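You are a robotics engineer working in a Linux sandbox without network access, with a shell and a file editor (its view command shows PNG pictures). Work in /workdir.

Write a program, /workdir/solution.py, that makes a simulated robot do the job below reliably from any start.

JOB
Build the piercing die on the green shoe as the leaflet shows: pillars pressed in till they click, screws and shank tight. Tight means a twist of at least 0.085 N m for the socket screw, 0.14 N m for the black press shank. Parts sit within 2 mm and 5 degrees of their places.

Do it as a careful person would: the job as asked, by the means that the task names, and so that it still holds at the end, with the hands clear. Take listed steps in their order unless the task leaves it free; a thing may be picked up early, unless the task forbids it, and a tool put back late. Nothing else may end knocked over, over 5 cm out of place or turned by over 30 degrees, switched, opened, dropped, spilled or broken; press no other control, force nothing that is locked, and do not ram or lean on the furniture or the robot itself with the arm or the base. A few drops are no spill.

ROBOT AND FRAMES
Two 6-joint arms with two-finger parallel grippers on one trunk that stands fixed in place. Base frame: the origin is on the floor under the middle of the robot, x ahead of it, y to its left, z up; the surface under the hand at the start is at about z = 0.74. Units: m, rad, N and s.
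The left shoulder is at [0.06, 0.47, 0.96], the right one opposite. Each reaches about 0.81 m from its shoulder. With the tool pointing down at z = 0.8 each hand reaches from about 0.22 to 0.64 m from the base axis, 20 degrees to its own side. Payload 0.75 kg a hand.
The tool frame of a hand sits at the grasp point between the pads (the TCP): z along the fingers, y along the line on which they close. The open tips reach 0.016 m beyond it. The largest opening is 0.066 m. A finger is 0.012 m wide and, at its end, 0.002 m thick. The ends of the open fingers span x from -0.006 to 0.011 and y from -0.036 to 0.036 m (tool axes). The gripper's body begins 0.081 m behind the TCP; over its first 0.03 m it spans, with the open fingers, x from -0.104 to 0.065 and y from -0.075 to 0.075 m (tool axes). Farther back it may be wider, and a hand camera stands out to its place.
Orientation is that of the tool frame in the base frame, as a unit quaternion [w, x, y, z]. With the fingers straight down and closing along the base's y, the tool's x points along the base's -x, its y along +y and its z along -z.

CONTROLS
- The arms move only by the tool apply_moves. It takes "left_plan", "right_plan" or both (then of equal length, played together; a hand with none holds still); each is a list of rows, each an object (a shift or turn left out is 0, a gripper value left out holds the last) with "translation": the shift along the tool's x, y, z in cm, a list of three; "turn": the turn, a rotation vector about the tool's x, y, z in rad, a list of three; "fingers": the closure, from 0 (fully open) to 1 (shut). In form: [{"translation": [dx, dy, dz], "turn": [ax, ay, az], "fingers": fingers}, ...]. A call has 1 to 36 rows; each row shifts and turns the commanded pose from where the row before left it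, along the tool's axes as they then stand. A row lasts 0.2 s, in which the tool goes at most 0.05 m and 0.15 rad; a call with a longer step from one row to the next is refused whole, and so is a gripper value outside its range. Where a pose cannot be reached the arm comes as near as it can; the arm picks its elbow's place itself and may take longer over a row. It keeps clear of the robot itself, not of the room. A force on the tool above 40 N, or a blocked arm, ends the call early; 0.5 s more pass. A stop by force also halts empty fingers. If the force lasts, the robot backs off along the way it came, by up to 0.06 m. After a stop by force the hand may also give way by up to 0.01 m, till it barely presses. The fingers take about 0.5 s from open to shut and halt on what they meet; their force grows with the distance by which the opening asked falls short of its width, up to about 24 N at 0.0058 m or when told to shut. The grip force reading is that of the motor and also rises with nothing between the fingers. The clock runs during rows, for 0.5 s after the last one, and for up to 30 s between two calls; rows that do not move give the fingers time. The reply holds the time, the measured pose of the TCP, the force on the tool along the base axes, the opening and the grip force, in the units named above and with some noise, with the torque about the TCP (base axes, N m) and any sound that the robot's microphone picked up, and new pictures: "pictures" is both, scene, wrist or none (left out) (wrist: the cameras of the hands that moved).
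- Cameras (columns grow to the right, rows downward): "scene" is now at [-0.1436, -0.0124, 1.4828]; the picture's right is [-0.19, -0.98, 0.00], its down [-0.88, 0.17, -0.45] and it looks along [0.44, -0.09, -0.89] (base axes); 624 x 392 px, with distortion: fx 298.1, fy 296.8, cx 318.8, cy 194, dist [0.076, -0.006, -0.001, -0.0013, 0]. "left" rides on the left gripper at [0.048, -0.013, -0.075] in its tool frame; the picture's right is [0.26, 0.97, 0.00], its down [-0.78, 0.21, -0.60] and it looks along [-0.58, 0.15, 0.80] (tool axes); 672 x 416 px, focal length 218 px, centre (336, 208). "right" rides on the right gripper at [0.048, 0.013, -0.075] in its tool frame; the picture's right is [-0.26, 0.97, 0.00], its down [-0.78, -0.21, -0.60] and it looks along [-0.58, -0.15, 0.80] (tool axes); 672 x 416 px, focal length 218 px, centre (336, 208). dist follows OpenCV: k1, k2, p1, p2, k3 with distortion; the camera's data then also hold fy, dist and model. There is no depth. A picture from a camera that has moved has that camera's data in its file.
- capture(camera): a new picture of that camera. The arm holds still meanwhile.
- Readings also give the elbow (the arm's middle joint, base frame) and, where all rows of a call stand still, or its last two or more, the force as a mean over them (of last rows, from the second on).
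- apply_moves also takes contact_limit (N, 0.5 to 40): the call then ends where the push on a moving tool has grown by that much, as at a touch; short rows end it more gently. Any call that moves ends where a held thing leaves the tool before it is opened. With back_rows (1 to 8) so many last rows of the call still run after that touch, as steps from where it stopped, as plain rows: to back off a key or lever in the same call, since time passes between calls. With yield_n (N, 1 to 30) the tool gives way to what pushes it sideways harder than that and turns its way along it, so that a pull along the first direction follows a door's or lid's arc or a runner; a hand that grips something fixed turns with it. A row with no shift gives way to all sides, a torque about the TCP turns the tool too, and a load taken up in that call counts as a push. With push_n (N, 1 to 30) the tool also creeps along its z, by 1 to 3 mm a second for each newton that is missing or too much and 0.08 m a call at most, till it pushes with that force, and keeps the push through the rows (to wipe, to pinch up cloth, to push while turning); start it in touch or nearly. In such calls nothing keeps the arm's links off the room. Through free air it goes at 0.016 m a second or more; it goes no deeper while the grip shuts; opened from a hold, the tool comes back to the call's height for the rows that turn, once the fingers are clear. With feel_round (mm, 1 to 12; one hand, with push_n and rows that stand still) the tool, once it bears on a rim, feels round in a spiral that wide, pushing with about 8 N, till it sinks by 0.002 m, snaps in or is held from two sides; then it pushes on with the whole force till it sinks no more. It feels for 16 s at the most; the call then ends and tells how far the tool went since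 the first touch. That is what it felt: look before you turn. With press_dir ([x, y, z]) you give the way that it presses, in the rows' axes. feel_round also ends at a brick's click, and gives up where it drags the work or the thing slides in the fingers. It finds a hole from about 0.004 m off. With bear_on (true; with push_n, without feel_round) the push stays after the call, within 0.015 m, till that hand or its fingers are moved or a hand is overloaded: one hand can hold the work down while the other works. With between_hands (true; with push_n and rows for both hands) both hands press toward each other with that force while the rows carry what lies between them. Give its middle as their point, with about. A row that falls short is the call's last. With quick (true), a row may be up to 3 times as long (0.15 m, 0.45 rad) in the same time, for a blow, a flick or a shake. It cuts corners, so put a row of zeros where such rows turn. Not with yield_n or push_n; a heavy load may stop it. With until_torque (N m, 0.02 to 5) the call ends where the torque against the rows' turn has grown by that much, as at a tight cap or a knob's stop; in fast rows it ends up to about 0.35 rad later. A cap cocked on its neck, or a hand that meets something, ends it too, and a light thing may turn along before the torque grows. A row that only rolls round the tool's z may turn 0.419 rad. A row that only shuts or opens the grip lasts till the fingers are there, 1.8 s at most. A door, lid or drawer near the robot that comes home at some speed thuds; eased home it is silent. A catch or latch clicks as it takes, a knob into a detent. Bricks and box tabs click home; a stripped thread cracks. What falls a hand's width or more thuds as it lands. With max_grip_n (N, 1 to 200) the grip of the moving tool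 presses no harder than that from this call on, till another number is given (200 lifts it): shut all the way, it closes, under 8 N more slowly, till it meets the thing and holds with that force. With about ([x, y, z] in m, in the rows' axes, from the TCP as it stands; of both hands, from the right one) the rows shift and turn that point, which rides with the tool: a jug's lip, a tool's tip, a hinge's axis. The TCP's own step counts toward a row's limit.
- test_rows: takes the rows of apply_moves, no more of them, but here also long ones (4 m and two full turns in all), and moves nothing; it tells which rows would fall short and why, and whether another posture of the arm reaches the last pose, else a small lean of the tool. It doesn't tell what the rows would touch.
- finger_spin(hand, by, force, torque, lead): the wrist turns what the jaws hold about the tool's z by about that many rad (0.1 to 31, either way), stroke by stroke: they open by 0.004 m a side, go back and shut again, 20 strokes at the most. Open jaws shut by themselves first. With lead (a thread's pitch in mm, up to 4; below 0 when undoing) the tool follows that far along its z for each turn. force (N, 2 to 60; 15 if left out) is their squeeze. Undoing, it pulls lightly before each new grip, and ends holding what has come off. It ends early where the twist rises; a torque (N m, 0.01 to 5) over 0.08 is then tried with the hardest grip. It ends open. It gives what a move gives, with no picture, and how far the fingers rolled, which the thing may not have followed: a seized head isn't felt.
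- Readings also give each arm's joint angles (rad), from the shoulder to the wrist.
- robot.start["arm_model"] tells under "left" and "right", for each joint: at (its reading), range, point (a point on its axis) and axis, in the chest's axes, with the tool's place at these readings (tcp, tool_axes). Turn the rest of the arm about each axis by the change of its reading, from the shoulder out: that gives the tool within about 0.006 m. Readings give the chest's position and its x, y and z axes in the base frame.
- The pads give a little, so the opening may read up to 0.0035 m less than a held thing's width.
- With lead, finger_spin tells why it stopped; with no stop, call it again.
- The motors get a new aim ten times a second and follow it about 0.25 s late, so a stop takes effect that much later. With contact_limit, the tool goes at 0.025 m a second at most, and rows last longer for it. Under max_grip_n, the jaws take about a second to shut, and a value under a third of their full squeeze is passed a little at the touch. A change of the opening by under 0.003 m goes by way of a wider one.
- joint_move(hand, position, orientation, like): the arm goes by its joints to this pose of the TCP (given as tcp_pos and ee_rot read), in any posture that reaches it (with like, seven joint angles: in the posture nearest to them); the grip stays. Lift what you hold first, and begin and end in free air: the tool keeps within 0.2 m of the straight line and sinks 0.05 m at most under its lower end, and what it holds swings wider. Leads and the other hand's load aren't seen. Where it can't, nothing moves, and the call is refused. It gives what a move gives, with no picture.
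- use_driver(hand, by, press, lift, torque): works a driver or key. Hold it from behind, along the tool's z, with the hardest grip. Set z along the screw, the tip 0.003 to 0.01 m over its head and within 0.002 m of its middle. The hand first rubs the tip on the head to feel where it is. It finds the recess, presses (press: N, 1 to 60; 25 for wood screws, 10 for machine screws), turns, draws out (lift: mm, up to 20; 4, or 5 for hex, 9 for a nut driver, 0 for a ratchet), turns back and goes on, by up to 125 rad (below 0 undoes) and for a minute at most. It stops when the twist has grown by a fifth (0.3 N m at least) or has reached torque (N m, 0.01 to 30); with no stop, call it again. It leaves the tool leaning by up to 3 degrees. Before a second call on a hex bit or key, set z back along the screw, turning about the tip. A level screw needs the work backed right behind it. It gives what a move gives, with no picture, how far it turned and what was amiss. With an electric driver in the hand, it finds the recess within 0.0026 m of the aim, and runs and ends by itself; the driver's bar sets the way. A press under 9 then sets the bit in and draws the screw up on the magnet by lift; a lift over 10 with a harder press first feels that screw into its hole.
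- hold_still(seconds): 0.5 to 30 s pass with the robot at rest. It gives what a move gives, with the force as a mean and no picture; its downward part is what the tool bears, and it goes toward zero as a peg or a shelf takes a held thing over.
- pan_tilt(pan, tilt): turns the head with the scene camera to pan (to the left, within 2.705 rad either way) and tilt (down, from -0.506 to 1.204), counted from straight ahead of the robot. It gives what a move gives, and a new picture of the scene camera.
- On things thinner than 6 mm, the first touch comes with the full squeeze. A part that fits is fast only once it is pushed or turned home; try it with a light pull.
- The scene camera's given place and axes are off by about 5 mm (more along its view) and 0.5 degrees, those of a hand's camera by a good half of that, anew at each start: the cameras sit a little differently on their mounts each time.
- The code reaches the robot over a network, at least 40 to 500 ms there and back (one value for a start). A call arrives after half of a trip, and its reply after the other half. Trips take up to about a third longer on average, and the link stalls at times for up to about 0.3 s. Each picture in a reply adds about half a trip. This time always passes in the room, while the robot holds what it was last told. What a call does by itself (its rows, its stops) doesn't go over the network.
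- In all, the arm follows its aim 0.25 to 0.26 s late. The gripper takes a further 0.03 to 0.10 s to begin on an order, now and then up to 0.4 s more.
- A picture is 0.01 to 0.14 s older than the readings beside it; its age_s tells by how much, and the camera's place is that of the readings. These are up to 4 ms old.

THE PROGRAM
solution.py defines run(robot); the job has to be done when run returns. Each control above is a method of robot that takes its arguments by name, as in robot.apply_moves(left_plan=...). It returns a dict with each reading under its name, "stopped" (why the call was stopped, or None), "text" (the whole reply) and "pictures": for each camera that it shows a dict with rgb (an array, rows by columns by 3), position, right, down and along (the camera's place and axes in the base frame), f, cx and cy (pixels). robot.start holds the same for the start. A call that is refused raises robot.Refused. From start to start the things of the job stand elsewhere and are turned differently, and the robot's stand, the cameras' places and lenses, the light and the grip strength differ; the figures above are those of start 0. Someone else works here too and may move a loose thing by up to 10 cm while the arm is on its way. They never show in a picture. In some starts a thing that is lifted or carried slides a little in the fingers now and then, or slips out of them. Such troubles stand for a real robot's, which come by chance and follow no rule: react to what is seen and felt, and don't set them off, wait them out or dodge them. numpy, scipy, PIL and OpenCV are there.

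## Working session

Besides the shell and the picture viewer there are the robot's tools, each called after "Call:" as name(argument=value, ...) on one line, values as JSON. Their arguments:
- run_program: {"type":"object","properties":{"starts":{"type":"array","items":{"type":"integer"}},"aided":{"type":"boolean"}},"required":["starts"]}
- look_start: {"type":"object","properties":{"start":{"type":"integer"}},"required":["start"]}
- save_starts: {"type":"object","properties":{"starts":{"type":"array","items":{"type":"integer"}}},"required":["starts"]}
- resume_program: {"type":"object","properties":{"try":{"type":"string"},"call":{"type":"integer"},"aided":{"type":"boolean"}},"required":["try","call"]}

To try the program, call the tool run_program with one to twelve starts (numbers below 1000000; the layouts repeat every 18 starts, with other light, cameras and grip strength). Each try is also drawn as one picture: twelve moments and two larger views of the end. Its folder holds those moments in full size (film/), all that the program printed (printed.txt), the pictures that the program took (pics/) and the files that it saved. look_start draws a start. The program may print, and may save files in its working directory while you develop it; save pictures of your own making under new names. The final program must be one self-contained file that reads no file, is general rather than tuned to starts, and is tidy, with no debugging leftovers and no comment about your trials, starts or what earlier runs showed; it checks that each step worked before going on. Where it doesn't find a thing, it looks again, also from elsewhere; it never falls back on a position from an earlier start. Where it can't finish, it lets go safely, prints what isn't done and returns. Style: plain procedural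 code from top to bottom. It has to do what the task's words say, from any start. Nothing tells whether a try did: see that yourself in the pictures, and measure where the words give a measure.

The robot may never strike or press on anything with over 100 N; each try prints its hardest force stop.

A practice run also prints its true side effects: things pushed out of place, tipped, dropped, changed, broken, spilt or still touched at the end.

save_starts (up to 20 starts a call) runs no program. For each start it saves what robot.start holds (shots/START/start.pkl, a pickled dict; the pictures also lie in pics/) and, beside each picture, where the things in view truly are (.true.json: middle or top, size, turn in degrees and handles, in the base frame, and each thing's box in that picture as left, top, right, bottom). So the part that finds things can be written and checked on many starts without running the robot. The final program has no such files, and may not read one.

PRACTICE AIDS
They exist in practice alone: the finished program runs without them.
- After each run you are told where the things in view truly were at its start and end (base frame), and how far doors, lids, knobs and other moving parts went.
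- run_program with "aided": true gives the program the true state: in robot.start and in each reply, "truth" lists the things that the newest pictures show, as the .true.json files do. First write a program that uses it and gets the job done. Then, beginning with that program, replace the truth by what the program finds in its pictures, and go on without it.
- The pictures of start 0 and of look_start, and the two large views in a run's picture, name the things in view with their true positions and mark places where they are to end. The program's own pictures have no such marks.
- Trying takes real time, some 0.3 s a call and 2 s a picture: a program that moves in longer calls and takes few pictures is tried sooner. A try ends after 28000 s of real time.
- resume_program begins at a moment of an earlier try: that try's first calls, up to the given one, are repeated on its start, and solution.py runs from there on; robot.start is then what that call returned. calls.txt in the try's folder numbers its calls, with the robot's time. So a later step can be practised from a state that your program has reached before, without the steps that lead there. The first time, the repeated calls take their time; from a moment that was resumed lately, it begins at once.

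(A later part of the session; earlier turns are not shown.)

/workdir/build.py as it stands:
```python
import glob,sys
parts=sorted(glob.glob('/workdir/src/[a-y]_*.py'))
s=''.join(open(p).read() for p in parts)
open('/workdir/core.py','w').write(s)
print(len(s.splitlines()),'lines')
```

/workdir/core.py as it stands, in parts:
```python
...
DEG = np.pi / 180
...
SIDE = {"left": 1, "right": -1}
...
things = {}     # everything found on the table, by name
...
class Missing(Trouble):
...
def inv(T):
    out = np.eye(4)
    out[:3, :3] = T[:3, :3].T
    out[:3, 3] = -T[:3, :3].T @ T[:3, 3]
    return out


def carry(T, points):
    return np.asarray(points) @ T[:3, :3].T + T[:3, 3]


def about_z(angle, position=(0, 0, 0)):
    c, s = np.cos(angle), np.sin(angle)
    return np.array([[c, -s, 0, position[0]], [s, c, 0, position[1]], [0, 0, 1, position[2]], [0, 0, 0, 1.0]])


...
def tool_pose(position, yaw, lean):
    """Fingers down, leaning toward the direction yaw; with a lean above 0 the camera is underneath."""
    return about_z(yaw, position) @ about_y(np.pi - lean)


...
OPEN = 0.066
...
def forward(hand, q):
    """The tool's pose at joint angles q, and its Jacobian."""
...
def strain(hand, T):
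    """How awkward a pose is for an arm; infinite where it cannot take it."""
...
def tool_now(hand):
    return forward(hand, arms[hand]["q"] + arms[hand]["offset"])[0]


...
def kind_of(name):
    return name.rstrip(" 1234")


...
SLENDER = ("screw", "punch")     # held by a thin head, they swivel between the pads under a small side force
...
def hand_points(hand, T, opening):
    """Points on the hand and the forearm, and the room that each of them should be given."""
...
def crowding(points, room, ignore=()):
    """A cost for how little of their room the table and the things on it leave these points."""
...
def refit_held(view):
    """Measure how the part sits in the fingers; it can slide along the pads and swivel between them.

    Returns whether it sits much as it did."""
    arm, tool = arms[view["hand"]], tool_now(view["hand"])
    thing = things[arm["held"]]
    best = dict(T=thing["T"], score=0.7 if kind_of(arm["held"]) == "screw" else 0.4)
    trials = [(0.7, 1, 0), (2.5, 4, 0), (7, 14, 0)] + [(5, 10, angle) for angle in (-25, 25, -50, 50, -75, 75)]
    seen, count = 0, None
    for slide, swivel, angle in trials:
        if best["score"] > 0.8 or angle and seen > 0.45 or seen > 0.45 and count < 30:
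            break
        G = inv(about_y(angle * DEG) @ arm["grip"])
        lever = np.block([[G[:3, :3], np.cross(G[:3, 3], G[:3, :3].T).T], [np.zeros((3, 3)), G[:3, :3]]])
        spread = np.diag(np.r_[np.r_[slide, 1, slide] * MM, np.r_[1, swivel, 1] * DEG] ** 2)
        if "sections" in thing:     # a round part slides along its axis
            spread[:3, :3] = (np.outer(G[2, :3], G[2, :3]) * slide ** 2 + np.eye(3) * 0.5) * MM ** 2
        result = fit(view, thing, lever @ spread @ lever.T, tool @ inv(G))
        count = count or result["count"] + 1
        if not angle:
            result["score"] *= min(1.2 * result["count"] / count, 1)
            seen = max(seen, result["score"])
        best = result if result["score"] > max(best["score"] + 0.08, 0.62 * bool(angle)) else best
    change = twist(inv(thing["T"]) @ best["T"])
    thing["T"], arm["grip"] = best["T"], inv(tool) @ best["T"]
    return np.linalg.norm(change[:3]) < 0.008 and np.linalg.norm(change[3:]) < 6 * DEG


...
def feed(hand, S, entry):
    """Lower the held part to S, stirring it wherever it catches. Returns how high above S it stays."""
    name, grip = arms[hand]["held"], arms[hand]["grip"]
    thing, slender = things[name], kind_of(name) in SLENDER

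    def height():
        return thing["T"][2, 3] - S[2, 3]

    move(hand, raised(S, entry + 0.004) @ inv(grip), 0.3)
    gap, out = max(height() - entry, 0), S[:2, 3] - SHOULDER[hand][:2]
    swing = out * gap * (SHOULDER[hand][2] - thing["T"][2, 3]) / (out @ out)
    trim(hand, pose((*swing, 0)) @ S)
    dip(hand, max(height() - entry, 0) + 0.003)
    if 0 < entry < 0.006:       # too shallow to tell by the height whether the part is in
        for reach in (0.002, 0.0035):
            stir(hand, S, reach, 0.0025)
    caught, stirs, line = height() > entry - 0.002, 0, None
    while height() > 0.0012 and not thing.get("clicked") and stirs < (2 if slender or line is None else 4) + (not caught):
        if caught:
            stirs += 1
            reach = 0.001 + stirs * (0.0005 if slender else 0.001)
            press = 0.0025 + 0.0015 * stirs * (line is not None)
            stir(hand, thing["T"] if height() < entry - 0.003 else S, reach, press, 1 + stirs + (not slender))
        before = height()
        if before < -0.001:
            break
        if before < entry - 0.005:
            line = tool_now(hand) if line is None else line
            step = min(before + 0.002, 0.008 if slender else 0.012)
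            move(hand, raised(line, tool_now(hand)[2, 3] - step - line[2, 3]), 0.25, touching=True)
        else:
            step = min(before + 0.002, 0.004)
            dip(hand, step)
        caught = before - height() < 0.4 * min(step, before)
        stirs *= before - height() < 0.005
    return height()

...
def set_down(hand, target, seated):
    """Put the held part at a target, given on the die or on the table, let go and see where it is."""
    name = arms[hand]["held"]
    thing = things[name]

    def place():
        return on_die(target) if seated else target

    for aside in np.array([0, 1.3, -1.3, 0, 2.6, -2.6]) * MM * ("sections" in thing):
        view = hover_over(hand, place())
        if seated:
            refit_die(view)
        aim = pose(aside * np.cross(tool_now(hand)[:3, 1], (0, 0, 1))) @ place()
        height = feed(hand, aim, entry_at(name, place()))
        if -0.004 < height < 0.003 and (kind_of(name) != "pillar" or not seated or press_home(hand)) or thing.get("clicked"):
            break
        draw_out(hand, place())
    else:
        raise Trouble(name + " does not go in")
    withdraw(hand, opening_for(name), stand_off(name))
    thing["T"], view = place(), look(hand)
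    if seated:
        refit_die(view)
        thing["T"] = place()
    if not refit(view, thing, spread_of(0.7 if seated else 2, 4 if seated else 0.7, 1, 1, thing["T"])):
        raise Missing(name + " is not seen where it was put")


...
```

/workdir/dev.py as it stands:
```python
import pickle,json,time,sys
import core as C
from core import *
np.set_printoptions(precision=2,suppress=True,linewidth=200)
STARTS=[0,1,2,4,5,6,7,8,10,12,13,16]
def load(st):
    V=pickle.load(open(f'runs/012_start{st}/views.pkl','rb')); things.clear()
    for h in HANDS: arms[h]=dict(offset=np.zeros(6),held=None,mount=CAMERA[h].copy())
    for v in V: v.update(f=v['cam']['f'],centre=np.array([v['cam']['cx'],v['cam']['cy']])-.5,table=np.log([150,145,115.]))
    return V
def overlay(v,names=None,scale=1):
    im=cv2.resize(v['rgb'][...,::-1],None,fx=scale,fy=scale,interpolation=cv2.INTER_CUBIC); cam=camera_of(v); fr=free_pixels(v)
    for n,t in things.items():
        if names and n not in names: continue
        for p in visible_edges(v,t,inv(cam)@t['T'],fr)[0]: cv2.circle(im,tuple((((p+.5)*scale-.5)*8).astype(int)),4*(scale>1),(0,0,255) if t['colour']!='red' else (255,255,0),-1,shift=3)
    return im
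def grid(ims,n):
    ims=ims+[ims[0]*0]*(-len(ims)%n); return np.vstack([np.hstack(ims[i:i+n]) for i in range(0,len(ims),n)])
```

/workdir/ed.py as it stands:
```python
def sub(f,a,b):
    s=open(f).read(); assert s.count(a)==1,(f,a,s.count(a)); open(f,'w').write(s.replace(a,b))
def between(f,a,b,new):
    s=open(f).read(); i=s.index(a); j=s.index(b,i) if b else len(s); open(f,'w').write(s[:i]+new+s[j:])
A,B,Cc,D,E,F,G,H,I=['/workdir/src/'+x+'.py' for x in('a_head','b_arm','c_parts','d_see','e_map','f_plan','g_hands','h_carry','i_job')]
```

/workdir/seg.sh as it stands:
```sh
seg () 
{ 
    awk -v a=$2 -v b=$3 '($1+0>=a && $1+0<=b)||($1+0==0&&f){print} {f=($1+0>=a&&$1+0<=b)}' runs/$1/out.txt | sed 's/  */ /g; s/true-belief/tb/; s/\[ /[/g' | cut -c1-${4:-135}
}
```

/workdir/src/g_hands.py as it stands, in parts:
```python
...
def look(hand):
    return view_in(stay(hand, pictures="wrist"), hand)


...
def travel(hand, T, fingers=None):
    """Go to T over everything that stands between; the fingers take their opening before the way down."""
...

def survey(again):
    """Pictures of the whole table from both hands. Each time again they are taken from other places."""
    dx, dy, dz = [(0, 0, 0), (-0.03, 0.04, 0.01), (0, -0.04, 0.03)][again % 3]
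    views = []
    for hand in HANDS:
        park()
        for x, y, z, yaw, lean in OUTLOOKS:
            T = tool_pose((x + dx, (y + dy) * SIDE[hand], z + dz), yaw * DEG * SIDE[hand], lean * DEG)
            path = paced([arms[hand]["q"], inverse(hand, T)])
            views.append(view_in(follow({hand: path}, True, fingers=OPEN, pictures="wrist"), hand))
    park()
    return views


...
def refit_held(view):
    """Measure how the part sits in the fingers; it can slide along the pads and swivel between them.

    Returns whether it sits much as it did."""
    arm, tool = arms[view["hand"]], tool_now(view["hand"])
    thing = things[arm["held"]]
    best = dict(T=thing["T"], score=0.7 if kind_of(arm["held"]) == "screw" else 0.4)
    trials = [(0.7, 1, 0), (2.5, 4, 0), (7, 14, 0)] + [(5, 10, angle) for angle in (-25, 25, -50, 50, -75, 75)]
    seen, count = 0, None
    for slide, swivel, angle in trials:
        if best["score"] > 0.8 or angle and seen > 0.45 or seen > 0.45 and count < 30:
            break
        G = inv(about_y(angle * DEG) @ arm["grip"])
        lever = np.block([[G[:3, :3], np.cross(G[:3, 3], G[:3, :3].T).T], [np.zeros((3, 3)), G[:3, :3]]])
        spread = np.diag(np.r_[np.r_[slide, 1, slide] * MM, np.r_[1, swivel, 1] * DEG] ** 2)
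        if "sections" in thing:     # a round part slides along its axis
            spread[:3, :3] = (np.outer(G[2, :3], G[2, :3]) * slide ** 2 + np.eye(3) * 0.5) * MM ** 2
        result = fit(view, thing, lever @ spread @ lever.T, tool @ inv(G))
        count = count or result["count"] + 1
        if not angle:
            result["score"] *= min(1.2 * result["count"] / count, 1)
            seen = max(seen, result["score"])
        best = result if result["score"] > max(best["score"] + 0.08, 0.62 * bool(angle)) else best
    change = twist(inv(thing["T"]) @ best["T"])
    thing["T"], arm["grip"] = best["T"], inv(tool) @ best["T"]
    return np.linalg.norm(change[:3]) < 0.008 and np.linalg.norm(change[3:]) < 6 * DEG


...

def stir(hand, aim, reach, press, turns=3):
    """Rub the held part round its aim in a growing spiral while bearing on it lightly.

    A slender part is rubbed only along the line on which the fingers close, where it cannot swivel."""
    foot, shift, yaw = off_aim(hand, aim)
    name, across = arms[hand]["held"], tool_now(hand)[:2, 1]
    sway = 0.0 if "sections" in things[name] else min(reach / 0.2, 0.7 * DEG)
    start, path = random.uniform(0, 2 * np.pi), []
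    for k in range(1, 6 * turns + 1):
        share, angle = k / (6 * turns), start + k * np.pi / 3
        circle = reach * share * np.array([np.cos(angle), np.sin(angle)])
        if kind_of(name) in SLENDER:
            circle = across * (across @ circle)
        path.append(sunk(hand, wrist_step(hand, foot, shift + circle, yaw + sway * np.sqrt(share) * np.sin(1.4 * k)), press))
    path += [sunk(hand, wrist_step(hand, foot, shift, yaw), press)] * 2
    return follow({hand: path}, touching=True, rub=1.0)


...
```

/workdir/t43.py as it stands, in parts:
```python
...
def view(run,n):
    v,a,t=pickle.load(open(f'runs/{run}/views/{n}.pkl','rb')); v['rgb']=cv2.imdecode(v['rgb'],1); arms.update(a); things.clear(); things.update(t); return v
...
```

```bash
cd /workdir && . seg.sh; seg 037_start122 515 680 170
```

```text
 515 1159 fit die s0.87 n240 [0.4 0.1 0.2] tb [-6.2 -1.5 11. ] z
 515 1159 fit punch plate s0.90 n270 [0. -0.6 0.8 -0.4 -0.2 -0. ] tb [-6.2 -0.9 -0.8] z[0.812, 0.822] tilt 0 yaw -92.0
 515 1159 = off_seat 0.8
 515 1159 == STATE step 9 punch
 515 1159 bring punch 4 [49.5 0. 38. ] 0.5 None
 515 1159 pick_up punch 4 left c2.6 lean 20
 521 1205 fit punch 4 s0.87 n48 [0.8 0. -0. -0. 0. 0. ] tb [-4.9 -2.4 0. ] z[0.75, 0.804] tilt 0 yaw -93.0
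 521 1205 = settle 1.8
 525 1212 draw_out left [499.9 134.4 750. ]
 526 1214 = move [-175.8 143.4 32.9] tilt 0.3 F[-1. 0. -8.] tz0.05 o12.0
 527 1216 = move [-175.1 144.1 54.4] tilt 0.3 F[-0. 0. -8.] tz-0.01 o12.0
 528 1216 held punch 4 0.85 [0.6 -0.5 0.3 0.1 -0.3 -0. ] tb [-5.4 -2.2 -0.2] z[0.795, 0.849] tilt 0 yaw -93.0
 528 1216 set_down left [49.5 0. 38.5] True
 531 1224 held punch 4 0.84 [0. -0.2 -0.1 -0.2 -0.1 0. ] tb [-6.8 -0.8 0.2] z[0.847, 0.901] tilt 0 yaw -111.0
 531 1224 fit die s0.77 n268 [-0.5 -0.2 -0.1] tb [-5.7 -1.2 11. ] z
 531 1224 feed left [350.7 -88.2 778.5] 43.5
 532 1226 = trim [49.1 -0.1 82.6] tilt 0.0 F[2. -3. 6.] tz0.05 o12.0
 533 1227 = dip 3.6 [48.5 -1.3 77.1] tilt 0.4 F[-4. 6. 2.] tz-0.01 o12.0
 534 1229 = dip 4.0 [47.7 -1.6 73.7] tilt 0.7 F[0. -1. 5.] tz-0.03 o12.0
 535 1230 = move [48.1 -1. 64.1] tilt 0.7 F[-1. 3. 4.] tz0.02 o11.7
 536 1231 = move [48.4 -0.7 55.9] tilt 0.4 F[4. -7. 4.] tz0.03 o11.9
 537 1232 = move [48.2 -0.6 48.2] tilt 0.5 F[3. -3. 6.] tz0.02 o11.7
 538 1234 = move [48.8 -0.3 42.2] tilt 0.3 F[2. -3. 8.] tz0.00 o11.7
 539 1234 = move [50. 0.5 41.9] tilt 0.1 F[5. -7. 11.] tz0.00 o11.7
 540 1238 = stir 1.5 4.0 [49.8 0.4 41.4] tilt 0.0 F[-0. 2. 9.] tz0.00 o11.7
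 541 1239 = move [49.6 0.1 41.4] tilt 0.1 F[-4. 12. 8.] tz-0.02 o11.7
 542 1244 = stir 2.0 5.5 [49.6 0.1 41.2] tilt 0.2 F[-2. 6. 10.] tz-0.01 o11.7
 543 1244 = move [49.7 0.1 41.1] tilt 0.2 F[0. 2. 9.] tz0.00 o11.7
 543 1244 = feed 2.6
 547 1250 fit die s0.86 n403 [0.5 -0.3 0.2] tb [-6.2 -0.9 11. ] z
 547 1250 fit punch 4 s0.85 n40 [-0.1 -0. 2.2 0.2 -0.1 0. ] tb [-6.1 -1.4 2.3] z[0.783, 0.837] tilt 3 yaw -117.0
 547 1250 = off_seat 2.7
 547 1250 == STATE step 10 punch
 547 1250 bring punch 3 [16.5 0. 38. ] 0.5 None
 547 1250 pick_up punch 3 left c0.9 lean 15
 550 1279 fit punch 3 s0.86 n44 [0.7 -0.2 0. -0. 0. -0. ] tb [-4.7 -2.2 -0. ] z[0.75, 0.804] tilt 0 yaw -93.0
 550 1279 = settle 2.5
 555 1286 draw_out left [501.7 170.2 750. ]
 556 1288 = move [-212.2 145. 31.9] tilt 0.3 F[0. -0. -8.] tz-0.03 o11.7
 557 1290 = move [-211.8 145.5 53.5] tilt 0.3 F[1. 1. -8.] tz0.00 o11.7
 558 1291 held punch 3 0.85 [0.9 0.4 0.1 0.8 -0.2 -0. ] tb [-5.5 -1.6 0.1] z[0.795, 0.849] tilt 1 yaw -93.0
 558 1291 set_down left [16.5 0. 38.5] True
 561 1297 held punch 3 0.82 [-0.7 0. -0.7 -0.5 0.1 -0. ] tb [-5.8 -1. -0.2] z[0.839, 0.893] tilt 1 yaw -119.0
 561 1297 fit die s0.80 n405 [-0. -0.4 -0. ] tb [-6.2 -0.6 11. ] z
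 561 1297 feed left [351.8 -55.9 778.5] 43.5
 563 1300 = trim [17.2 1. 85.8] tilt 0.8 F[4. -5. 5.] tz0.03 o11.7
 564 1301 = dip 6.8 [17.1 0.3 82.2] tilt 0.6 F[1. -1. 5.] tz0.02 o11.7
 565 1305 = stir 1.5 2.5 [14.1 0.2 79.1] tilt 0.9 F[-2. 6. 3.] tz0.01 o11.7
 566 1306 = dip 4.0 [12.4 -1.3 73.6] tilt 1.5 F[-11. 19. -2.] tz-0.05 o11.7
 567 1307 = move [12.6 -1.2 67.9] tilt 1.4 F[2. -4. 5.] tz0.01 o11.7
 568 1308 = move [14.1 -0.6 63. ] tilt 1.2 F[1. -4. 5.] tz-0.01 o11.7
 569 1309 = move [14. -1.2 58.3] tilt 1.1 F[2. -5. 5.] tz-0.01 o11.7
 570 1310 = move [13.8 -1.3 51.8] tilt 1.2 F[3. -7. 4.] tz0.04 o11.7
 571 1312 = move [13.9 -1.1 48.1] tilt 1.0 F[2. -6. 6.] tz0.00 o11.7
 572 1313 = move [14.1 -0.9 44. ] tilt 1.0 F[2. -5. 5.] tz0.08 o11.7
 573 1314 = move [14.3 -0.8 42.3] tilt 1.1 F[-2. 1. 7.] tz0.07 o11.7
 574 1318 = stir 1.5 4.0 [14. -0.8 39.9] tilt 1.2 F[-8. 13. 1.] tz0.01 o11.7
 575 1319 = move [14. -0.9 39.6] tilt 1.2 F[2. -4. 6.] tz0.03 o11.7
 575 1319 = feed 1.1
 579 1325 fit die s0.75 n478 [-0. 0.4 0.2] tb [-6.1 -0.9 11. ] z
 579 1325 fit punch 3 s0.92 n27 [-0.2 -0. -1.8 0.4 -0.2 0. ] tb [-6.5 -0.4 1.3] z[0.778, 0.832] tilt 0 yaw -119.0
 579 1325 = off_seat -1.3
 579 1325 == STATE step 11 punch
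 579 1325 bring punch 2 [-16.5 0. 38. ] 0.5 None
 579 1325 pick_up punch 2 left c0.1 lean 10
 582 1352 fit punch 2 s0.85 n40 [0.5 -0.3 0. -0. 0. -0. ] tb [-4.5 -2. -0. ] z[0.75, 0.804] tilt 0 yaw -93.0
 582 1352 = settle 2.9
 584 1356 draw_out left [503.5 206. 750. ]
 585 1358 = move [-247.9 146.7 32.2] tilt 0.4 F[-0. 0. -9.] tz0.04 o11.8
 586 1360 = move [-248.1 146.5 54.3] tilt 0.4 F[2. -1. -8.] tz-0.03 o11.8
 587 1360 held punch 2 0.81 [0.6 0.6 0. 0.4 -0.1 0. ] tb [-4.5 -1.9 0.2] z[0.795, 0.849] tilt 0 yaw -92.0
 587 1360 set_down left [-16.5 0. 38.5] True
 590 1367 held punch 2 0.91 [0.4 -0.4 -0.1 -0. -0.4 0. ] tb [-6.3 -1.2 0.4] z[0.843, 0.897] tilt 0 yaw -121.0
 590 1367 fit die s0.70 n518 [-0. 0. -0.1] tb [-6.1 -0.9 11. ] z
 590 1367 feed left [352.4 -22.6 778.5] 43.5
 592 1370 = trim [-16.6 -0.2 80. ] tilt 0.3 F[4. -6. 4.] tz0.05 o11.8
 593 1371 = dip 3.0 [-18.4 -0.6 74.7] tilt 0.8 F[-10. 18. -1.] tz0.01 o11.8
 594 1372 = move [-17.8 -0.2 65.4] tilt 0.7 F[2. -3. 5.] tz0.02 o11.8
 595 1373 = move [-17.3 -0.2 57.7] tilt 0.5 F[2. -4. 5.] tz0.00 o11.8
 596 1374 = move [-17.4 -0.5 48.8] tilt 0.5 F[3. -5. 5.] tz0.00 o11.8
 597 1375 = move [-17.2 -0.4 40.5] tilt 0.5 F[2. -3. 4.] tz0.06 o11.8
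 598 1376 = move [-17.4 -0.2 37.5] tilt 0.5 F[3. -4. 9.] tz0.03 o11.8
 598 1376 = feed -1.0
 602 1382 fit die s0.70 n505 [-0.1 -0.1 0.1] tb [-6. -0.9 11. ] z
 602 1382 fit punch 2 s0.90 n28 [-0.1 -0. -2. 0.1 0. -0. ] tb [-6.1 -0.3 1.5] z[0.778, 0.832] tilt 0 yaw -121.0
 602 1382 = off_seat -1.5
 602 1382 == STATE step 12 punch
 602 1382 bring punch 1 [-49.5 0. 38. ] 0.5 None
 602 1382 pick_up punch 1 left c0.0 lean 5
 605 1398 fit punch 1 s0.90 n38 [0.8 -0.5 -0. 0. 0. 0. ] tb [-4.6 -1.7 0. ] z[0.75, 0.804] tilt 0 yaw -93.0
 609 1404 draw_out left [505.6 241.7 750. ]
 610 1406 = move [-283.7 148. 32.9] tilt 0.5 F[-1. -0. -8.] tz0.03 o11.7
 611 1408 = move [-284.1 148.4 55.8] tilt 0.4 F[-0. 0. -8.] tz0.02 o11.7
 612 1408 held punch 1 0.74 0.74 0.74 [-0.1 0.3 -0.2 0.4 0.1 0. ] tb [-4.5 -2.3 -0. ] z[0.796, 0.85] tilt 1 yaw -93.0
 612 1408 set_down left [-49.5 0. 38.5] True
 615 1416 held punch 1 0.88 [0.2 -0.1 -0.1 0.2 0. -0. ] tb [-5.1 -0.7 1. ] z[0.842, 0.896] tilt 0 yaw -154.0
 615 1416 fit die s0.82 n359 [0. 0.2 -0.1] tb [-6. -1.1 11. ] z
 615 1416 feed left [352.8 10.6 778.5] 43.5
 616 1419 = trim [-49.1 0.3 85.9] tilt 0.4 F[2. -3. 6.] tz0.00 o11.7
 617 1420 = dip 6.9 [-50.3 -0.4 75.3] tilt 1.0 F[-7. 10. 0.] tz0.01 o11.7
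 618 1421 = move [-49.5 0.2 66.4] tilt 0.9 F[1. -2. 6.] tz0.00 o11.7
 619 1422 = move [-48.7 0.1 58.2] tilt 0.8 F[2. -4. 5.] tz-0.02 o11.7
 620 1424 = move [-49.1 0. 49.6] tilt 0.8 F[2. -3. 7.] tz0.06 o11.7
 621 1425 = move [-48.9 0.3 40.8] tilt 0.5 F[1. -3. 4.] tz-0.05 o11.7
 622 1426 = move [-49.4 0.4 37.5] tilt 0.5 F[-6. 7. 6.] tz0.07 o11.7
 622 1426 = feed -1.0
 626 1431 fit die s0.78 n494 [0.2 -0.1 -0.1] tb [-6.1 -1. 11. ] z
 626 1431 fit punch 1 s0.73 n40 [-0.1 -0.2 0. 0.3 0.3 -0. ] tb [-5.8 -1.2 -0.5] z[0.778, 0.832] tilt 0 yaw -154.0
 626 1431 = off_seat 0.5
 626 1431 == STATE step 13 blue plate
 626 1431 bring blue plate [0. 0. 92.] 0.0 None
 626 1431 pick_up blue plate right c0.4 lean 0
 632 1453 fit blue plate s0.95 n243 [0.6 0.2 -1. 0. -0. 0. ] tb [-8.4 -1.7 1. ] z[0.76, 0.77] tilt 0 yaw -86.0
 633 1454 = settle 2.1
 635 1458 draw_out right [475.4 -295.3 759. ]
 636 1459 = move [253.4 129.4 37.9] tilt 0.1 F[-0. 1. -15.] tz-0.02 o41.8
 637 1460 held blue plate 0.91 [-0.3 0. -0.1 0.2 -0.1 0.1] tb [-7.8 -2.2 1.6] z[0.78, 0.79] tilt 0 yaw -86.0
 637 1460 set_down right [0. 0. 92.] True
 640 1467 held blue plate 0.94 [-0. -0.1 0.1 0. 0.1 0. ] tb [-5.9 -0.9 0.1] z[0.874, 0.885] tilt 0 yaw -91.0
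 640 1467 fit die s0.90 n34 [-0.3 0. -0.2] tb [-5.8 -1. 11. ] z
 640 1467 feed right [351.8 -39. 832. ] 23.5
 643 1470 = trim [-1.2 -0.4 118.1] tilt 0.5 F[-2. -3. -2.] tz0.04 o41.8
 644 1471 = dip 5.6 [-1.5 0.4 114.3] tilt 0.5 F[-3. -4. -2.] tz0.01 o41.8
 645 1476 = stir 2.0 2.5 [0.5 0.4 109.3] tilt 0.4 F[-9. -13. -6.] tz-0.03 o41.8
 646 1477 = move [0.2 0.5 97.3] tilt 0.4 F[3. 3. 0.] tz0.01 o41.8
 647 1479 = move [-0.2 0.8 95. ] tilt 0.3 F[2. 4. 9.] tz0.01 o41.8
 648 1480 = move [-0.3 0.8 95. ] tilt 0.3 F[-2. -4. 7.] tz-0.01 o41.8
 649 1484 = stir 2.0 4.0 [-0.2 0.8 95. ] tilt 0.2 F[-4. -4. 3.] tz0.07 o41.8
 650 1486 = move [-0.3 1. 94.8] tilt 0.1 F[2. 3. 9.] tz-0.03 o41.8
 651 1491 = stir 3.0 5.5 [-0.5 0.9 94.6] tilt 0.1 F[4. 7. 7.] tz0.12 o41.8
 652 1492 = move [-0.5 0.9 94.7] tilt 0.2 F[-1. -0. 6.] tz0.10 o41.8
 653 1500 = stir 4.0 7.0 [-0.9 0.8 94.3] tilt 0.2 F[-1. -1. 7.] tz-0.14 o41.8
 654 1501 = move [-0.9 0.7 94.4] tilt 0.1 F[-9. -13. 0.] tz-0.02 o41.8
 656 1510 = stir 5.0 8.5 [-1.4 0.6 93.3] tilt 0.2 F[2. 2. 8.] tz0.12 o41.8
 657 1511 = move [-1.3 0.6 93.2] tilt 0.2 F[4. 6. 5.] tz0.06 o41.8
 657 1511 = feed 1.2
 661 1516 fit die s0.85 n200 [0.4 0.4 0.2] tb [-6.2 -1.4 11. ] z
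 661 1516 fit blue plate s0.93 n230 [0.1 -0.4 2.5 0. 2.2 -0.1] tb [-6.3 -1.2 0.5] z[0.83, 0.849] tilt 3 yaw -92.0
 661 1516 = off_seat 2.5
 661 1516 == STATE step 14 shank
 661 1516 bring shank [0. 0. 92.5] 5.0 <function screw_down at 0x7feb452c5f80>
 661 1516 pick_up shank right c0.0 lean 0
 664 1532 fit shank s0.90 n93 [0.4 0.7 -0.3 -0. -0.2 0. ] tb [-7.5 -1.2 1.4] z[0.74, 0.789] tilt 0 yaw 40.0
 667 1537 draw_out right [311.6 -231.7 738.9]
 668 1539 = move [193. -36.5 18.2] tilt 0.1 F[0. 0. -10.] tz0.07 o24.1
 669 1540 held shank 0.96 [0.4 0.9 -0.9 0.8 -0.3 0. ] tb [-7.8 -1.9 1.7] z[0.759, 0.809] tilt 1 yaw 40.0
 669 1540 set_down right [0. 0. 97.5] True
 672 1548 held shank 0.96 [-0. 0. -0.1 0. 0.1 0. ] tb [-6.9 -1. 1.2] z[0.864, 0.914] tilt 0 yaw 52.0
 672 1548 fit die s0.66 n493 [0.1 -0. -0.1] tb [-6.3 -1.4 11. ] z
 672 1548 feed right [352.3 -38.6 837.5] 4.0
 675 1552 = trim [0.3 0.4 102.9] tilt 0.2 F[-0. -1. 0.] tz-0.05 o24.1
 676 1553 = dip 4.4 [-0.3 0.5 100.6] tilt 0.2 F[-1. 0. 3.] tz-0.02 o24.1
 677 1558 = stir 2.0 2.5 [-1.1 0.2 99.6] tilt 0.4 F[-2. -1. 5.] tz0.03 o24.1
 678 1562 = stir 3.5 2.5 [-0.9 -0.3 99.3] tilt 0.2 F[6. 9. 10.] tz0.05 o24.1
 679 1564 = dip 3.8 [-1. -0.2 99.3] tilt 0.2 F[1. 3. 9.] tz0.02 o24.1
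 680 1568 = stir 2.0 2.5 [-0.6 -0.7 99.4] tilt 0.3 F[-5. -6. 1.] tz0.05 o24.1
```

```bash
cd /workdir && . seg.sh; seg 037_start124 630 700 150
```

```text
 632 1538 = settle 1.9
 633 1540 draw_out left [583.3 240.3 750. ]
 634 1541 = move [-244.2 226.6 33.6] tilt 0.3 F[-1. 0. -8.] tz-0.01 o11.5
 635 1543 = move [-244.2 226.9 56. ] tilt 0.4 F[1. 1. -8.] tz-0.02 o11.5
 636 1544 held punch 3 0.72 0.72 0.72 [-0.1 0.5 -0.3 0.4 0.2 -0. ] tb [1.4 2. -0. ] z[0.797, 0.851] tilt 1 yaw -102.0
 636 1544 set_down left [16.5 0. 38.5] True
 639 1550 held punch 3 0.80 0.83 0.83 [0.3 -0.6 -0.2 -0.1 -0.6 0. ] tb [1.8 0. -3. ] z[0.836, 0.89] tilt 1 yaw -138.0
 639 1550 fit die s0.71 n380 [-0. 0. -0.1] tb [1.4 1.4 11. ] z
 639 1550 feed left [354.5 -18.9 778.5] 43.5
 642 1554 = trim [15.5 -0.1 79.2] tilt 0.6 F[-8. 12. 0.] tz-0.01 o11.5
 643 1556 = dip 3.0 [14.8 -0.7 73.4] tilt 1.1 F[-5. 8. 1.] tz0.08 o11.5
 644 1557 = move [15.6 -0. 65.4] tilt 1.1 F[1. -4. 7.] tz-0.03 o11.5
 645 1558 = move [15.3 -0.6 57.1] tilt 1.3 F[2. -2. 5.] tz-0.02 o11.5
 646 1560 = move [14.7 -0.8 48.7] tilt 1.4 F[-1. -0. 5.] tz0.03 o11.5
 647 1561 = move [16.2 -0.2 45.1] tilt 0.9 F[2. -2. 11.] tz-0.03 o11.5
 648 1562 = move [16.7 0.1 44.8] tilt 0.8 F[5. -7. 17.] tz-0.03 o11.5
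 649 1566 = stir 1.5 4.0 [16.5 -0.2 44.7] tilt 1.1 F[-1. 2. 11.] tz-0.09 o11.5
 650 1567 = move [17.1 0. 44.5] tilt 0.9 F[3. -5. 16.] tz-0.05 o11.5
 651 1572 = stir 2.0 5.5 [17. 0.1 44.3] tilt 1.1 F[2. -3. 14.] tz-0.04 o11.5
 652 1574 = move [17.5 0.2 44. ] tilt 0.8 F[6. -9. 16.] tz-0.05 o11.5
 652 1574 = feed 5.5
 652 1574 draw_out left [354.5 -18.9 778.5]
 653 1575 = move [17.1 1.3 67.9] tilt 1.0 F[-1. -0. -8.] tz0.06 o11.5
 654 1577 = move [17.2 1.4 91.3] tilt 1.0 F[1. -1. -8.] tz0.02 o11.5
 655 1578 = move [17. 1.2 99.1] tilt 1.1 F[0. -1. -7.] tz0.02 o11.5
 658 1583 held punch 3 0.76 0.81 0.81 [1.1 0.5 0. 0.8 0.2 0. ] tb [0.6 1.2 -1.1] z[0.843, 0.898] tilt 4 yaw -138.0
 658 1583 fit die s0.70 n428 [0. 0. 0.1] tb [1.4 1.4 11. ] z
 658 1583 feed left [355.2 -20. 778.5] 43.5
 659 1585 = trim [18.2 1. 85.6] tilt 0.1 F[1. -3. 5.] tz-0.02 o11.5
 660 1586 = dip 6.6 [16.9 0.6 76.5] tilt 0.7 F[-8. 13. -0.] tz0.05 o11.5
 661 1587 = move [17.8 1.1 68.2] tilt 0.7 F[2. -3. 5.] tz0.01 o11.5
 662 1589 = move [17.1 1.6 60. ] tilt 0.6 F[2. -3. 5.] tz0.01 o11.5
 663 1590 = move [16.8 0.9 52.5] tilt 0.7 F[2. -1. 6.] tz0.00 o11.5
 664 1591 = move [16.4 0.6 45.5] tilt 0.8 F[1. -1. 6.] tz0.02 o11.5
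 665 1592 = move [18. 1. 43.9] tilt 0.4 F[1. -0. 15.] tz-0.05 o11.5
 666 1596 = stir 1.5 4.0 [18.1 0.8 43.7] tilt 0.4 F[-1. 2. 11.] tz-0.03 o11.5
 667 1597 = move [18.1 1.2 43.7] tilt 0.3 F[3. -4. 16.] tz0.03 o11.5
 668 1602 = stir 2.0 5.5 [18.4 1.3 43.4] tilt 0.3 F[-9. 14. 10.] tz0.02 o11.5
 669 1603 = move [18.4 1.7 43.2] tilt 0.2 F[2. -5. 15.] tz-0.01 o11.5
 669 1603 = feed 4.7
 669 1603 draw_out left [354.5 -18.9 778.5]
 670 1605 = move [17.9 1.7 66. ] tilt 0.3 F[-0. -1. -8.] tz0.00 o11.5
 671 1606 = move [17.3 2.9 88.5] tilt 0.1 F[1. 0. -8.] tz-0.03 o11.5
 672 1608 = move [19. 2.8 100.4] tilt 0.1 F[3. -3. -4.] tz-0.02 o11.5
 675 1612 held punch 3 0.77 0.81 0.82 [0.3 0.2 -0. 0.2 0.2 0. ] tb [-0.4 2.4 -1.3] z[0.842, 0.897] tilt 5 yaw -139.0
 675 1612 fit die s0.72 n432 [0.1 0.1 -0.1] tb [1.3 1.3 11. ] z
 675 1612 feed left [354. -17.6 778.5] 43.5
 678 1616 = trim [16. 0.3 85.4] tilt 0.2 F[-0. -1. 4.] tz-0.01 o11.5
 679 1618 = dip 6.4 [17.1 0.1 82.5] tilt 0.2 F[3. -5. 9.] tz-0.04 o11.5
 680 1621 = stir 1.5 2.5 [16. -0.5 82.8] tilt 0.1 F[1. -1. 8.] tz-0.01 o11.5
 681 1622 = dip 4.0 [16.2 -0.1 82.7] tilt 0.0 F[6. -9. 10.] tz-0.05 o11.5
 682 1627 = stir 2.0 2.5 [16.3 0.2 82.6] tilt 0.1 F[-4. 4. 3.] tz0.02 o11.5
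 683 1628 = dip 4.0 [16.9 0.8 82.6] tilt 0.2 F[-4. 6. 3.] tz0.00 o11.5
 683 1628 = feed 44.1
 683 1628 draw_out left [354.6 -18.8 778.5]
 684 1630 = move [15.8 1.1 98.5] tilt 0.1 F[1. 0. -8.] tz0.02 o11.5
 687 1634 held punch 3 0.72 0.83 [-3.2 3.8 1.2 -0.5 4.7 -0.1] tb [1.7 -0. -1.9] z[0.846, 0.901] tilt 6 yaw -138.0
 687 1634 fit die s0.71 n421 [0. 0.1 -0.1] tb [1.3 1.1 11. ] z
 687 1634 feed left [354.6 -18.6 778.5] 43.5
 690 1639 = trim [16.8 0.8 83.5] tilt 0.3 F[12. -18. -1.] tz-0.03 o11.5
 691 1640 = dip 4.5 [17.2 0.4 80.8] tilt 0.2 F[0. 0. 5.] tz0.00 o11.5
 692 1644 = stir 1.5 2.5 [15.8 -1.3 76.9] tilt 0.4 F[-0. 2. 3.] tz-0.05 o11.5
 693 1645 = move [16.6 -1.2 69.6] tilt 0.2 F[1. -3. 5.] tz-0.01 o11.5
 694 1646 = move [16.3 -0.3 61.8] tilt 0.1 F[1. -2. 6.] tz0.00 o11.5
 695 1648 = move [16.1 -0.5 54.9] tilt 0.0 F[1. 1. 4.] tz-0.01 o11.5
 696 1649 = move [15.8 -0.8 47.2] tilt 0.1 F[-0. 3. 5.] tz-0.06 o11.5
 697 1651 = move [16.4 -0.5 43.4] tilt 0.2 F[-2. 2. 7.] tz-0.02 o11.5
 698 1652 = move [16.7 -0.6 40.5] tilt 0.1 F[-8. 15. 6.] tz-0.01 o11.5
 699 1653 = move [17.3 -0.1 40.5] tilt 0.1 F[-12. 22. 5.] tz0.06 o11.5
 700 1657 = stir 1.5 4.0 [17.4 0.6 40.3] tilt 0.1 F[-6. 11. 9.] tz-0.01 o11.5
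```

```bash
cd /workdir; cat stub.py; ls runs/037_start122 | head -30; ls runs/037_start122/views | sort -n | tr '\n' ' ' | cut -c1-700
```

```text
import sys; sys.path.insert(0,'/workdir')
import harness
def run(robot): harness.go(robot)
calls.pkl
calls.txt
film
film.png
out.txt
pics
printed.txt
solution.py
state_133.pkl
state_158.pkl
state_177.pkl
state_295.pkl
state_30.pkl
state_380.pkl
state_407.pkl
state_432.pkl
state_463.pkl
state_490.pkl
state_515.pkl
state_547.pkl
state_579.pkl
state_602.pkl
state_626.pkl
state_661.pkl
state_727.pkl
views
3.pkl 4.pkl 5.pkl 6.pkl 7.pkl 8.pkl 9.pkl 10.pkl 11.pkl 12.pkl 13.pkl 14.pkl 17.pkl 18.pkl 19.pkl 20.pkl 21.pkl 22.pkl 23.pkl 24.pkl 25.pkl 26.pkl 27.pkl 28.pkl 33.pkl 39.pkl 42.pkl 50.pkl 53.pkl 58.pkl 61.pkl 69.pkl 72.pkl 79.pkl 82.pkl 90.pkl 93.pkl 97.pkl 100.pkl 108.pkl 111.pkl 119.pkl 132.pkl 133.pkl 138.pkl 143.pkl 146.pkl 158.pkl 161.pkl 166.pkl 169.pkl 177.pkl 183.pkl 190.pkl 193.pkl 206.pkl 212.pkl 301.pkl 307.pkl 310.pkl 321.pkl 324.pkl 386.pkl 393.pkl 396.pkl 407.pkl 410.pkl 416.pkl 419.pkl 432.pkl 438.pkl 445.pkl 448.pkl 463.pkl 466.pkl 470.pkl 473.pkl 490.pkl 493.pkl 499.pkl 502.pkl 515.pkl 521.pkl 528.pkl 531.pkl 547.pkl 550.pkl 558.pkl 561.pkl 579.pkl 582.pkl 587.pkl 590.pkl 6
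```

```bash
cd /workdir && cat > t49.py <<'E'
import glob,pickle,numpy as np
from core import *
np.set_printoptions(precision=2,suppress=True,linewidth=200)
X=[];Y=[]
for d in sorted(glob.glob('runs/037_start1*'))[:8]:
    calls={}
    f=open(d+'/calls.pkl','rb')
    while True:
        try: n,k,kw,r=pickle.load(f); calls[n]=r
        except Exception: break
    for p in glob.glob(d+'/views/*.pkl'):
        n=int(p.split('/')[-1][:-4]); v,a,t=pickle.load(open(p,'rb')); h=v['hand']
        if n not in calls: continue
        r=calls[n]; J=forward(h,a[h]['q'])[1]; W=np.r_[r[h+'_ft_force'],r[h+'_wrist_torque']]
        X.append(a[h]['lag']); Y.append(J.T@W)
X=np.array(X);Y=np.array(Y)
for j in range(6): print(j,np.polyfit(X[:,j],Y[:,j],1),np.corrcoef(X[:,j],Y[:,j])[0,1],X[:,j].std()*1e3,Y[:,j].std())
E
python t49.py
```

```text
0 [-45.33   0.01] -0.13566618942608724 1.1251424558638627 0.3759563468173712
1 [-95.54  -1.69] -0.6702139764884998 10.562803490568669 1.5057603928099421
2 [-60.65  -0.05] -0.09140345348413552 2.9273279099133966 1.9425355206261519
3 [-5.24  0.  ] -0.0665288191287354 1.97410581637893 0.15545207093486765
4 [-212.79   -0.44] -0.40562325500437935 2.0255187341641703 1.0626020909047538
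5 [-1.71  0.  ] -0.10244833212427963 2.0103202856091955 0.033494353762057484
```

```bash
cd /workdir && cat t43.py t44.py; python - <<'E'
import pickle
f=open('runs/037_start124/calls.pkl','rb')
while True:
    n,k,kw,r=pickle.load(f)
    if n==658: print([x for x in r['truth'] if 'piercing' in x['name']][:2]); break
E
```

```text
"""refit_held on logged views"""
import glob,re,sys,os
from dev import *
np.set_printoptions(precision=1,suppress=True,linewidth=200)
def view(run,n):
    v,a,t=pickle.load(open(f'runs/{run}/views/{n}.pkl','rb')); v['rgb']=cv2.imdecode(v['rgb'],1); arms.update(a); things.clear(); things.update(t); return v
def cases(kinds,pat='03[1-9]'):
  for f in sorted(glob.glob(f'runs/{pat}_start*/out.txt')):
    run=f.split('/')[1]; base=None; cnt=9
    for l in open(f):
        m=re.search(r'fit (\w+ ?\w*) s[\d.]+ n\d+ \[.*?\] true-belief \[(.*?)\]',l)
        if m and not m.group(1).startswith('die s'): base=np.array(m.group(2).split(),float)
        if 'pick_up' in l: cnt=0
        m=re.search(r'^\s*(\d+).*held ([a-z]+(?: plate)?)(?: \d)? ([\d. ]+)\[(.*?)\] true-belief \[(.*?)\]',l)
        if m and (cnt:=cnt+1)==1 and m.group(2) in kinds and os.path.exists(f'runs/{run}/views/{m.group(1)}.pkl'):
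            ch=np.array(m.group(4).split(),float); tb=np.array(m.group(5).split(),float)
            yield run,int(m.group(1)),ch,tb,base
if __name__=='__main__':
  E=[]
  for run,n,ch,tb,base in cases(sys.argv[1:]):
    v=view(run,n); th=things[arms[v['hand']]['held']]; T0=th['T']; c0=centre_of(th); sc=[]; f=C.fit
    T1=T0.copy(); T1[:3,:3]=T0[:3,:3]@cv2.Rodrigues(ch[3:]*DEG)[0]; T1[:3,3]+=ch[:3]*1e-3
    truth=centre_of(dict(th,T=T1))+(tb-base)*1e-3
    def ff(*a): r=f(*a); sc.append('%.2f/%d'%(r['score'],r['count'])); return r
    C.fit=ff; C.refit_held(v); C.fit=f
    e=(centre_of(th)-truth)*1e3; E.append(np.linalg.norm(e)); real=(truth-c0)*1e3
    if E[-1]>3 or np.linalg.norm(real)>3: print(run,n,arms[v['hand']]['held'],*sc,'real',real,'left',e)
  print(len(E),np.percentile(E,[50,90,95,99]))
from t43 import *
ims=[]
for a in sys.argv[1:]:
    run,n=a.split('/'); v=view(run,int(n)); name=arms[v['hand']]['held']; th=things[name]; T0=th['T']
    u=project(v,carry(inv(camera_of(v))@T0,(0,0,th['size'][2]*.75))).astype(int); s=5
    crop=lambda im:im[(u[1]-35)*s:(u[1]+35)*s,(u[0]-35)*s:(u[0]+35)*s]
    A=crop(overlay(v,['x'],s)); B=crop(overlay(v,[name],s)); C.refit_held(v); D=crop(overlay(v,[name],s)); ims.append(np.vstack([A,B,D]))
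cv2.imwrite('v/a.png',np.hstack(ims))
[{'name': 'piercing punch', 'centre': [0.357, -0.017, 0.871], 'size': [0.013, 0.013, 0.054], 'yaw': -138.0, 'tilt': 4, 'foot_top_z': [0.843, 0.898]}, {'name': 'piercing punch', 'centre': [0.357, -0.05, 0.805], 'size': [0.013, 0.013, 0.054], 'yaw': -138.0, 'tilt': 0, 'foot_top_z': [0.778, 0.832]}]
```

```bash
cd /workdir && cat > t50.py <<'E'
from t43 import *
import inspect
kind=sys.argv[1]
src=inspect.getsource(C.refit_held)
def variant(margin,stop):
    d={}; exec(src.replace('+ 0.08','+ %f'%margin).replace('> 0.8 or','> %f or'%stop),C.__dict__,d); return d['refit_held']
V=[variant(.08,.8),variant(.04,.8),variant(.02,.85)]
R=[]
for f in sorted(glob.glob('runs/03[4-7]_start*/out.txt')):
    run=f.split('/')[1]
    for l in open(f):
        m=re.search(r'^\s*(\d+).*held %s \d .*tilt (\d+)'%kind,l)
        if m and int(m.group(2))<15 and os.path.exists(f'runs/{run}/views/{m.group(1)}.pkl'):
            row=[int(m.group(2))]
            for g in V:
                v=view(run,int(m.group(1))); g(v); T=things[arms[v['hand']]['held']]['T']; row.append(np.arccos(T[2,2])/DEG)
            R.append(row)
            if max(abs(np.array(row[1:])-row[0]))>2: print(run,m.group(1),np.array(row))
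R=np.array(R); print(len(R),np.bincount(R[:,0].astype(int))); print(np.percentile(abs(R[:,1:]-R[:,:1]),[50,90,95,99],axis=0).round(2))
E
time python t50.py punch
```

```text
034_start0 511 [4.  0.7 2.7 2.7]
035_start107 798 [3.  0.2 0.2 0.2]
035_start107 827 [3.  0.2 0.2 0.2]
035_start107 888 [3.  0.4 0.3 0.3]
035_start107 891 [3.  0.2 1.2 1.2]
035_start93 615 [3.  0.4 0.5 0.4]
037_start116 492 [3.  0.6 2.4 2.4]
037_start124 658 [4.  0.8 2.4 2.4]
037_start124 675 [5.  0.2 3.2 2.6]
197 [ 61 106  15   9   3   2   1]
[[0.6 0.6 0.6]
 [1.4 1.4 1.3]
 [1.9 1.6 1.6]
 [3.2 2.7 2.7]]
real	1m29.927s
user	2m48.542s
sys	0m9.276s
```

```bash
cd /workdir && cat > e3.py <<'E'
from ed import *
sub(G,'''def stir(hand, aim, reach, press, turns=3):
    """Rub the held part round its aim in a growing spiral while bearing on it lightly.

    A slender part is rubbed only along the line on which the fingers close, where it cannot swivel."""''','''def stir(hand, aim, reach, press, turns=3, guided=False):
    """Rub the held part round its aim in a growing spiral while bearing on it lightly.

    Until a hole guides it, a slender part is rubbed only along the line on which the fingers close,
    where it cannot swivel."""''')
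sub(G,'''        if kind_of(name) in SLENDER:
            circle''','''        if kind_of(name) in SLENDER and not guided:
            circle''')
sub(G,'''def survey(again):''','''def side_view(hand, point):
    """A view of a point on the die from low down, in which heights show well."""
    poses = [about_z(-SIDE[hand] * yaw * DEG, point) @ tool_pose((-0.045, 0, 0.03), 0, 25 * DEG) for yaw in range(0, 61, 10)]
    travel(hand, min(poses, key=lambda T: strain(hand, T) + crowding(*hand_points(hand, T, OPEN))), OPEN)
    return look(hand)


def survey(again):''')
sub(H,'''            stir(hand, thing["T"] if height() < entry - 0.003 else S, reach, press, 1 + stirs + (not slender))
''','''            if loose and height() < entry / 2:
                stir(hand, S, reach + 0.0005, 0.0025, 2 + stirs, guided=True)
            else:
                stir(hand, thing["T"] if height() < entry - 0.003 else S, reach, press, 1 + stirs + (not slender))
''')
sub(H,'''            line = tool_now(hand) if line is None else line
''','''            if line is None:
                line = S @ inv(grip) if loose else tool_now(hand)
''')
sub(H,'''    thing, slender = things[name], kind_of(name) in SLENDER
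''','''    thing, slender = things[name], kind_of(name) in SLENDER
    loose = kind_of(name) == "punch"        # its point has play in the first hole, and has a second one to find
''')
sub(H,'''    thing["T"], view = place(), look(hand)
    if seated:''','''    thing["T"] = place()
    view = side_view(hand, carry(place(), (0, 0, thing["size"][2]))) if seated and kind_of(name) == "punch" else look(hand)
    if seated:''')
E
python e3.py && python build.py && (python t43.py punch screw spring shank pillar | tail -12) ; sed -i 's/best\["score"\] + 0.08, 0.62/best["score"] + 0.04, 0.62/' src/g_hands.py && python build.py && (python t43.py punch screw spring shank pillar | tail -12)
```

```text
1923 lines
034_start0 485 punch 4 0.64/70 0.82/73 real [-0.4 -0.5 -4.8] left [1.  0.3 0.4]
034_start70 40 spring 1 0.70/86 0.81/95 real [  0.8  -0.6 -14. ] left [-0.6  1.1  1.7]
034_start81 364 pillar 1 0.57/142 0.66/136 0.67/136 real [ 1.2 -0.2  0.4] left [-0.6 -4.1 -0.3]
035_start101 466 spring 1 0.49/106 0.49/114 0.80/108 real [ -0.6   2.4 -15.4] left [-0.1  0.   1.1]
500 [0.9 1.5 1.9 2.8]
1923 lines
034_start0 485 punch 4 0.64/71 0.82/73 real [-0.4 -0.5 -4.8] left [1.  0.3 0.4]
034_start70 40 spring 1 0.70/86 0.80/94 real [  0.8  -0.6 -14. ] left [-0.6  1.1  1.7]
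034_start81 364 pillar 1 0.56/142 0.64/136 0.67/136 real [ 1.2 -0.2  0.4] left [-0.5 -4.4 -0.4]
035_start101 466 spring 1 0.54/110 0.49/114 0.78/111 real [ -0.6   2.4 -15.4] left [-0.4 -0.1  1.2]
500 [0.9 1.6 1.9 2.8]
```

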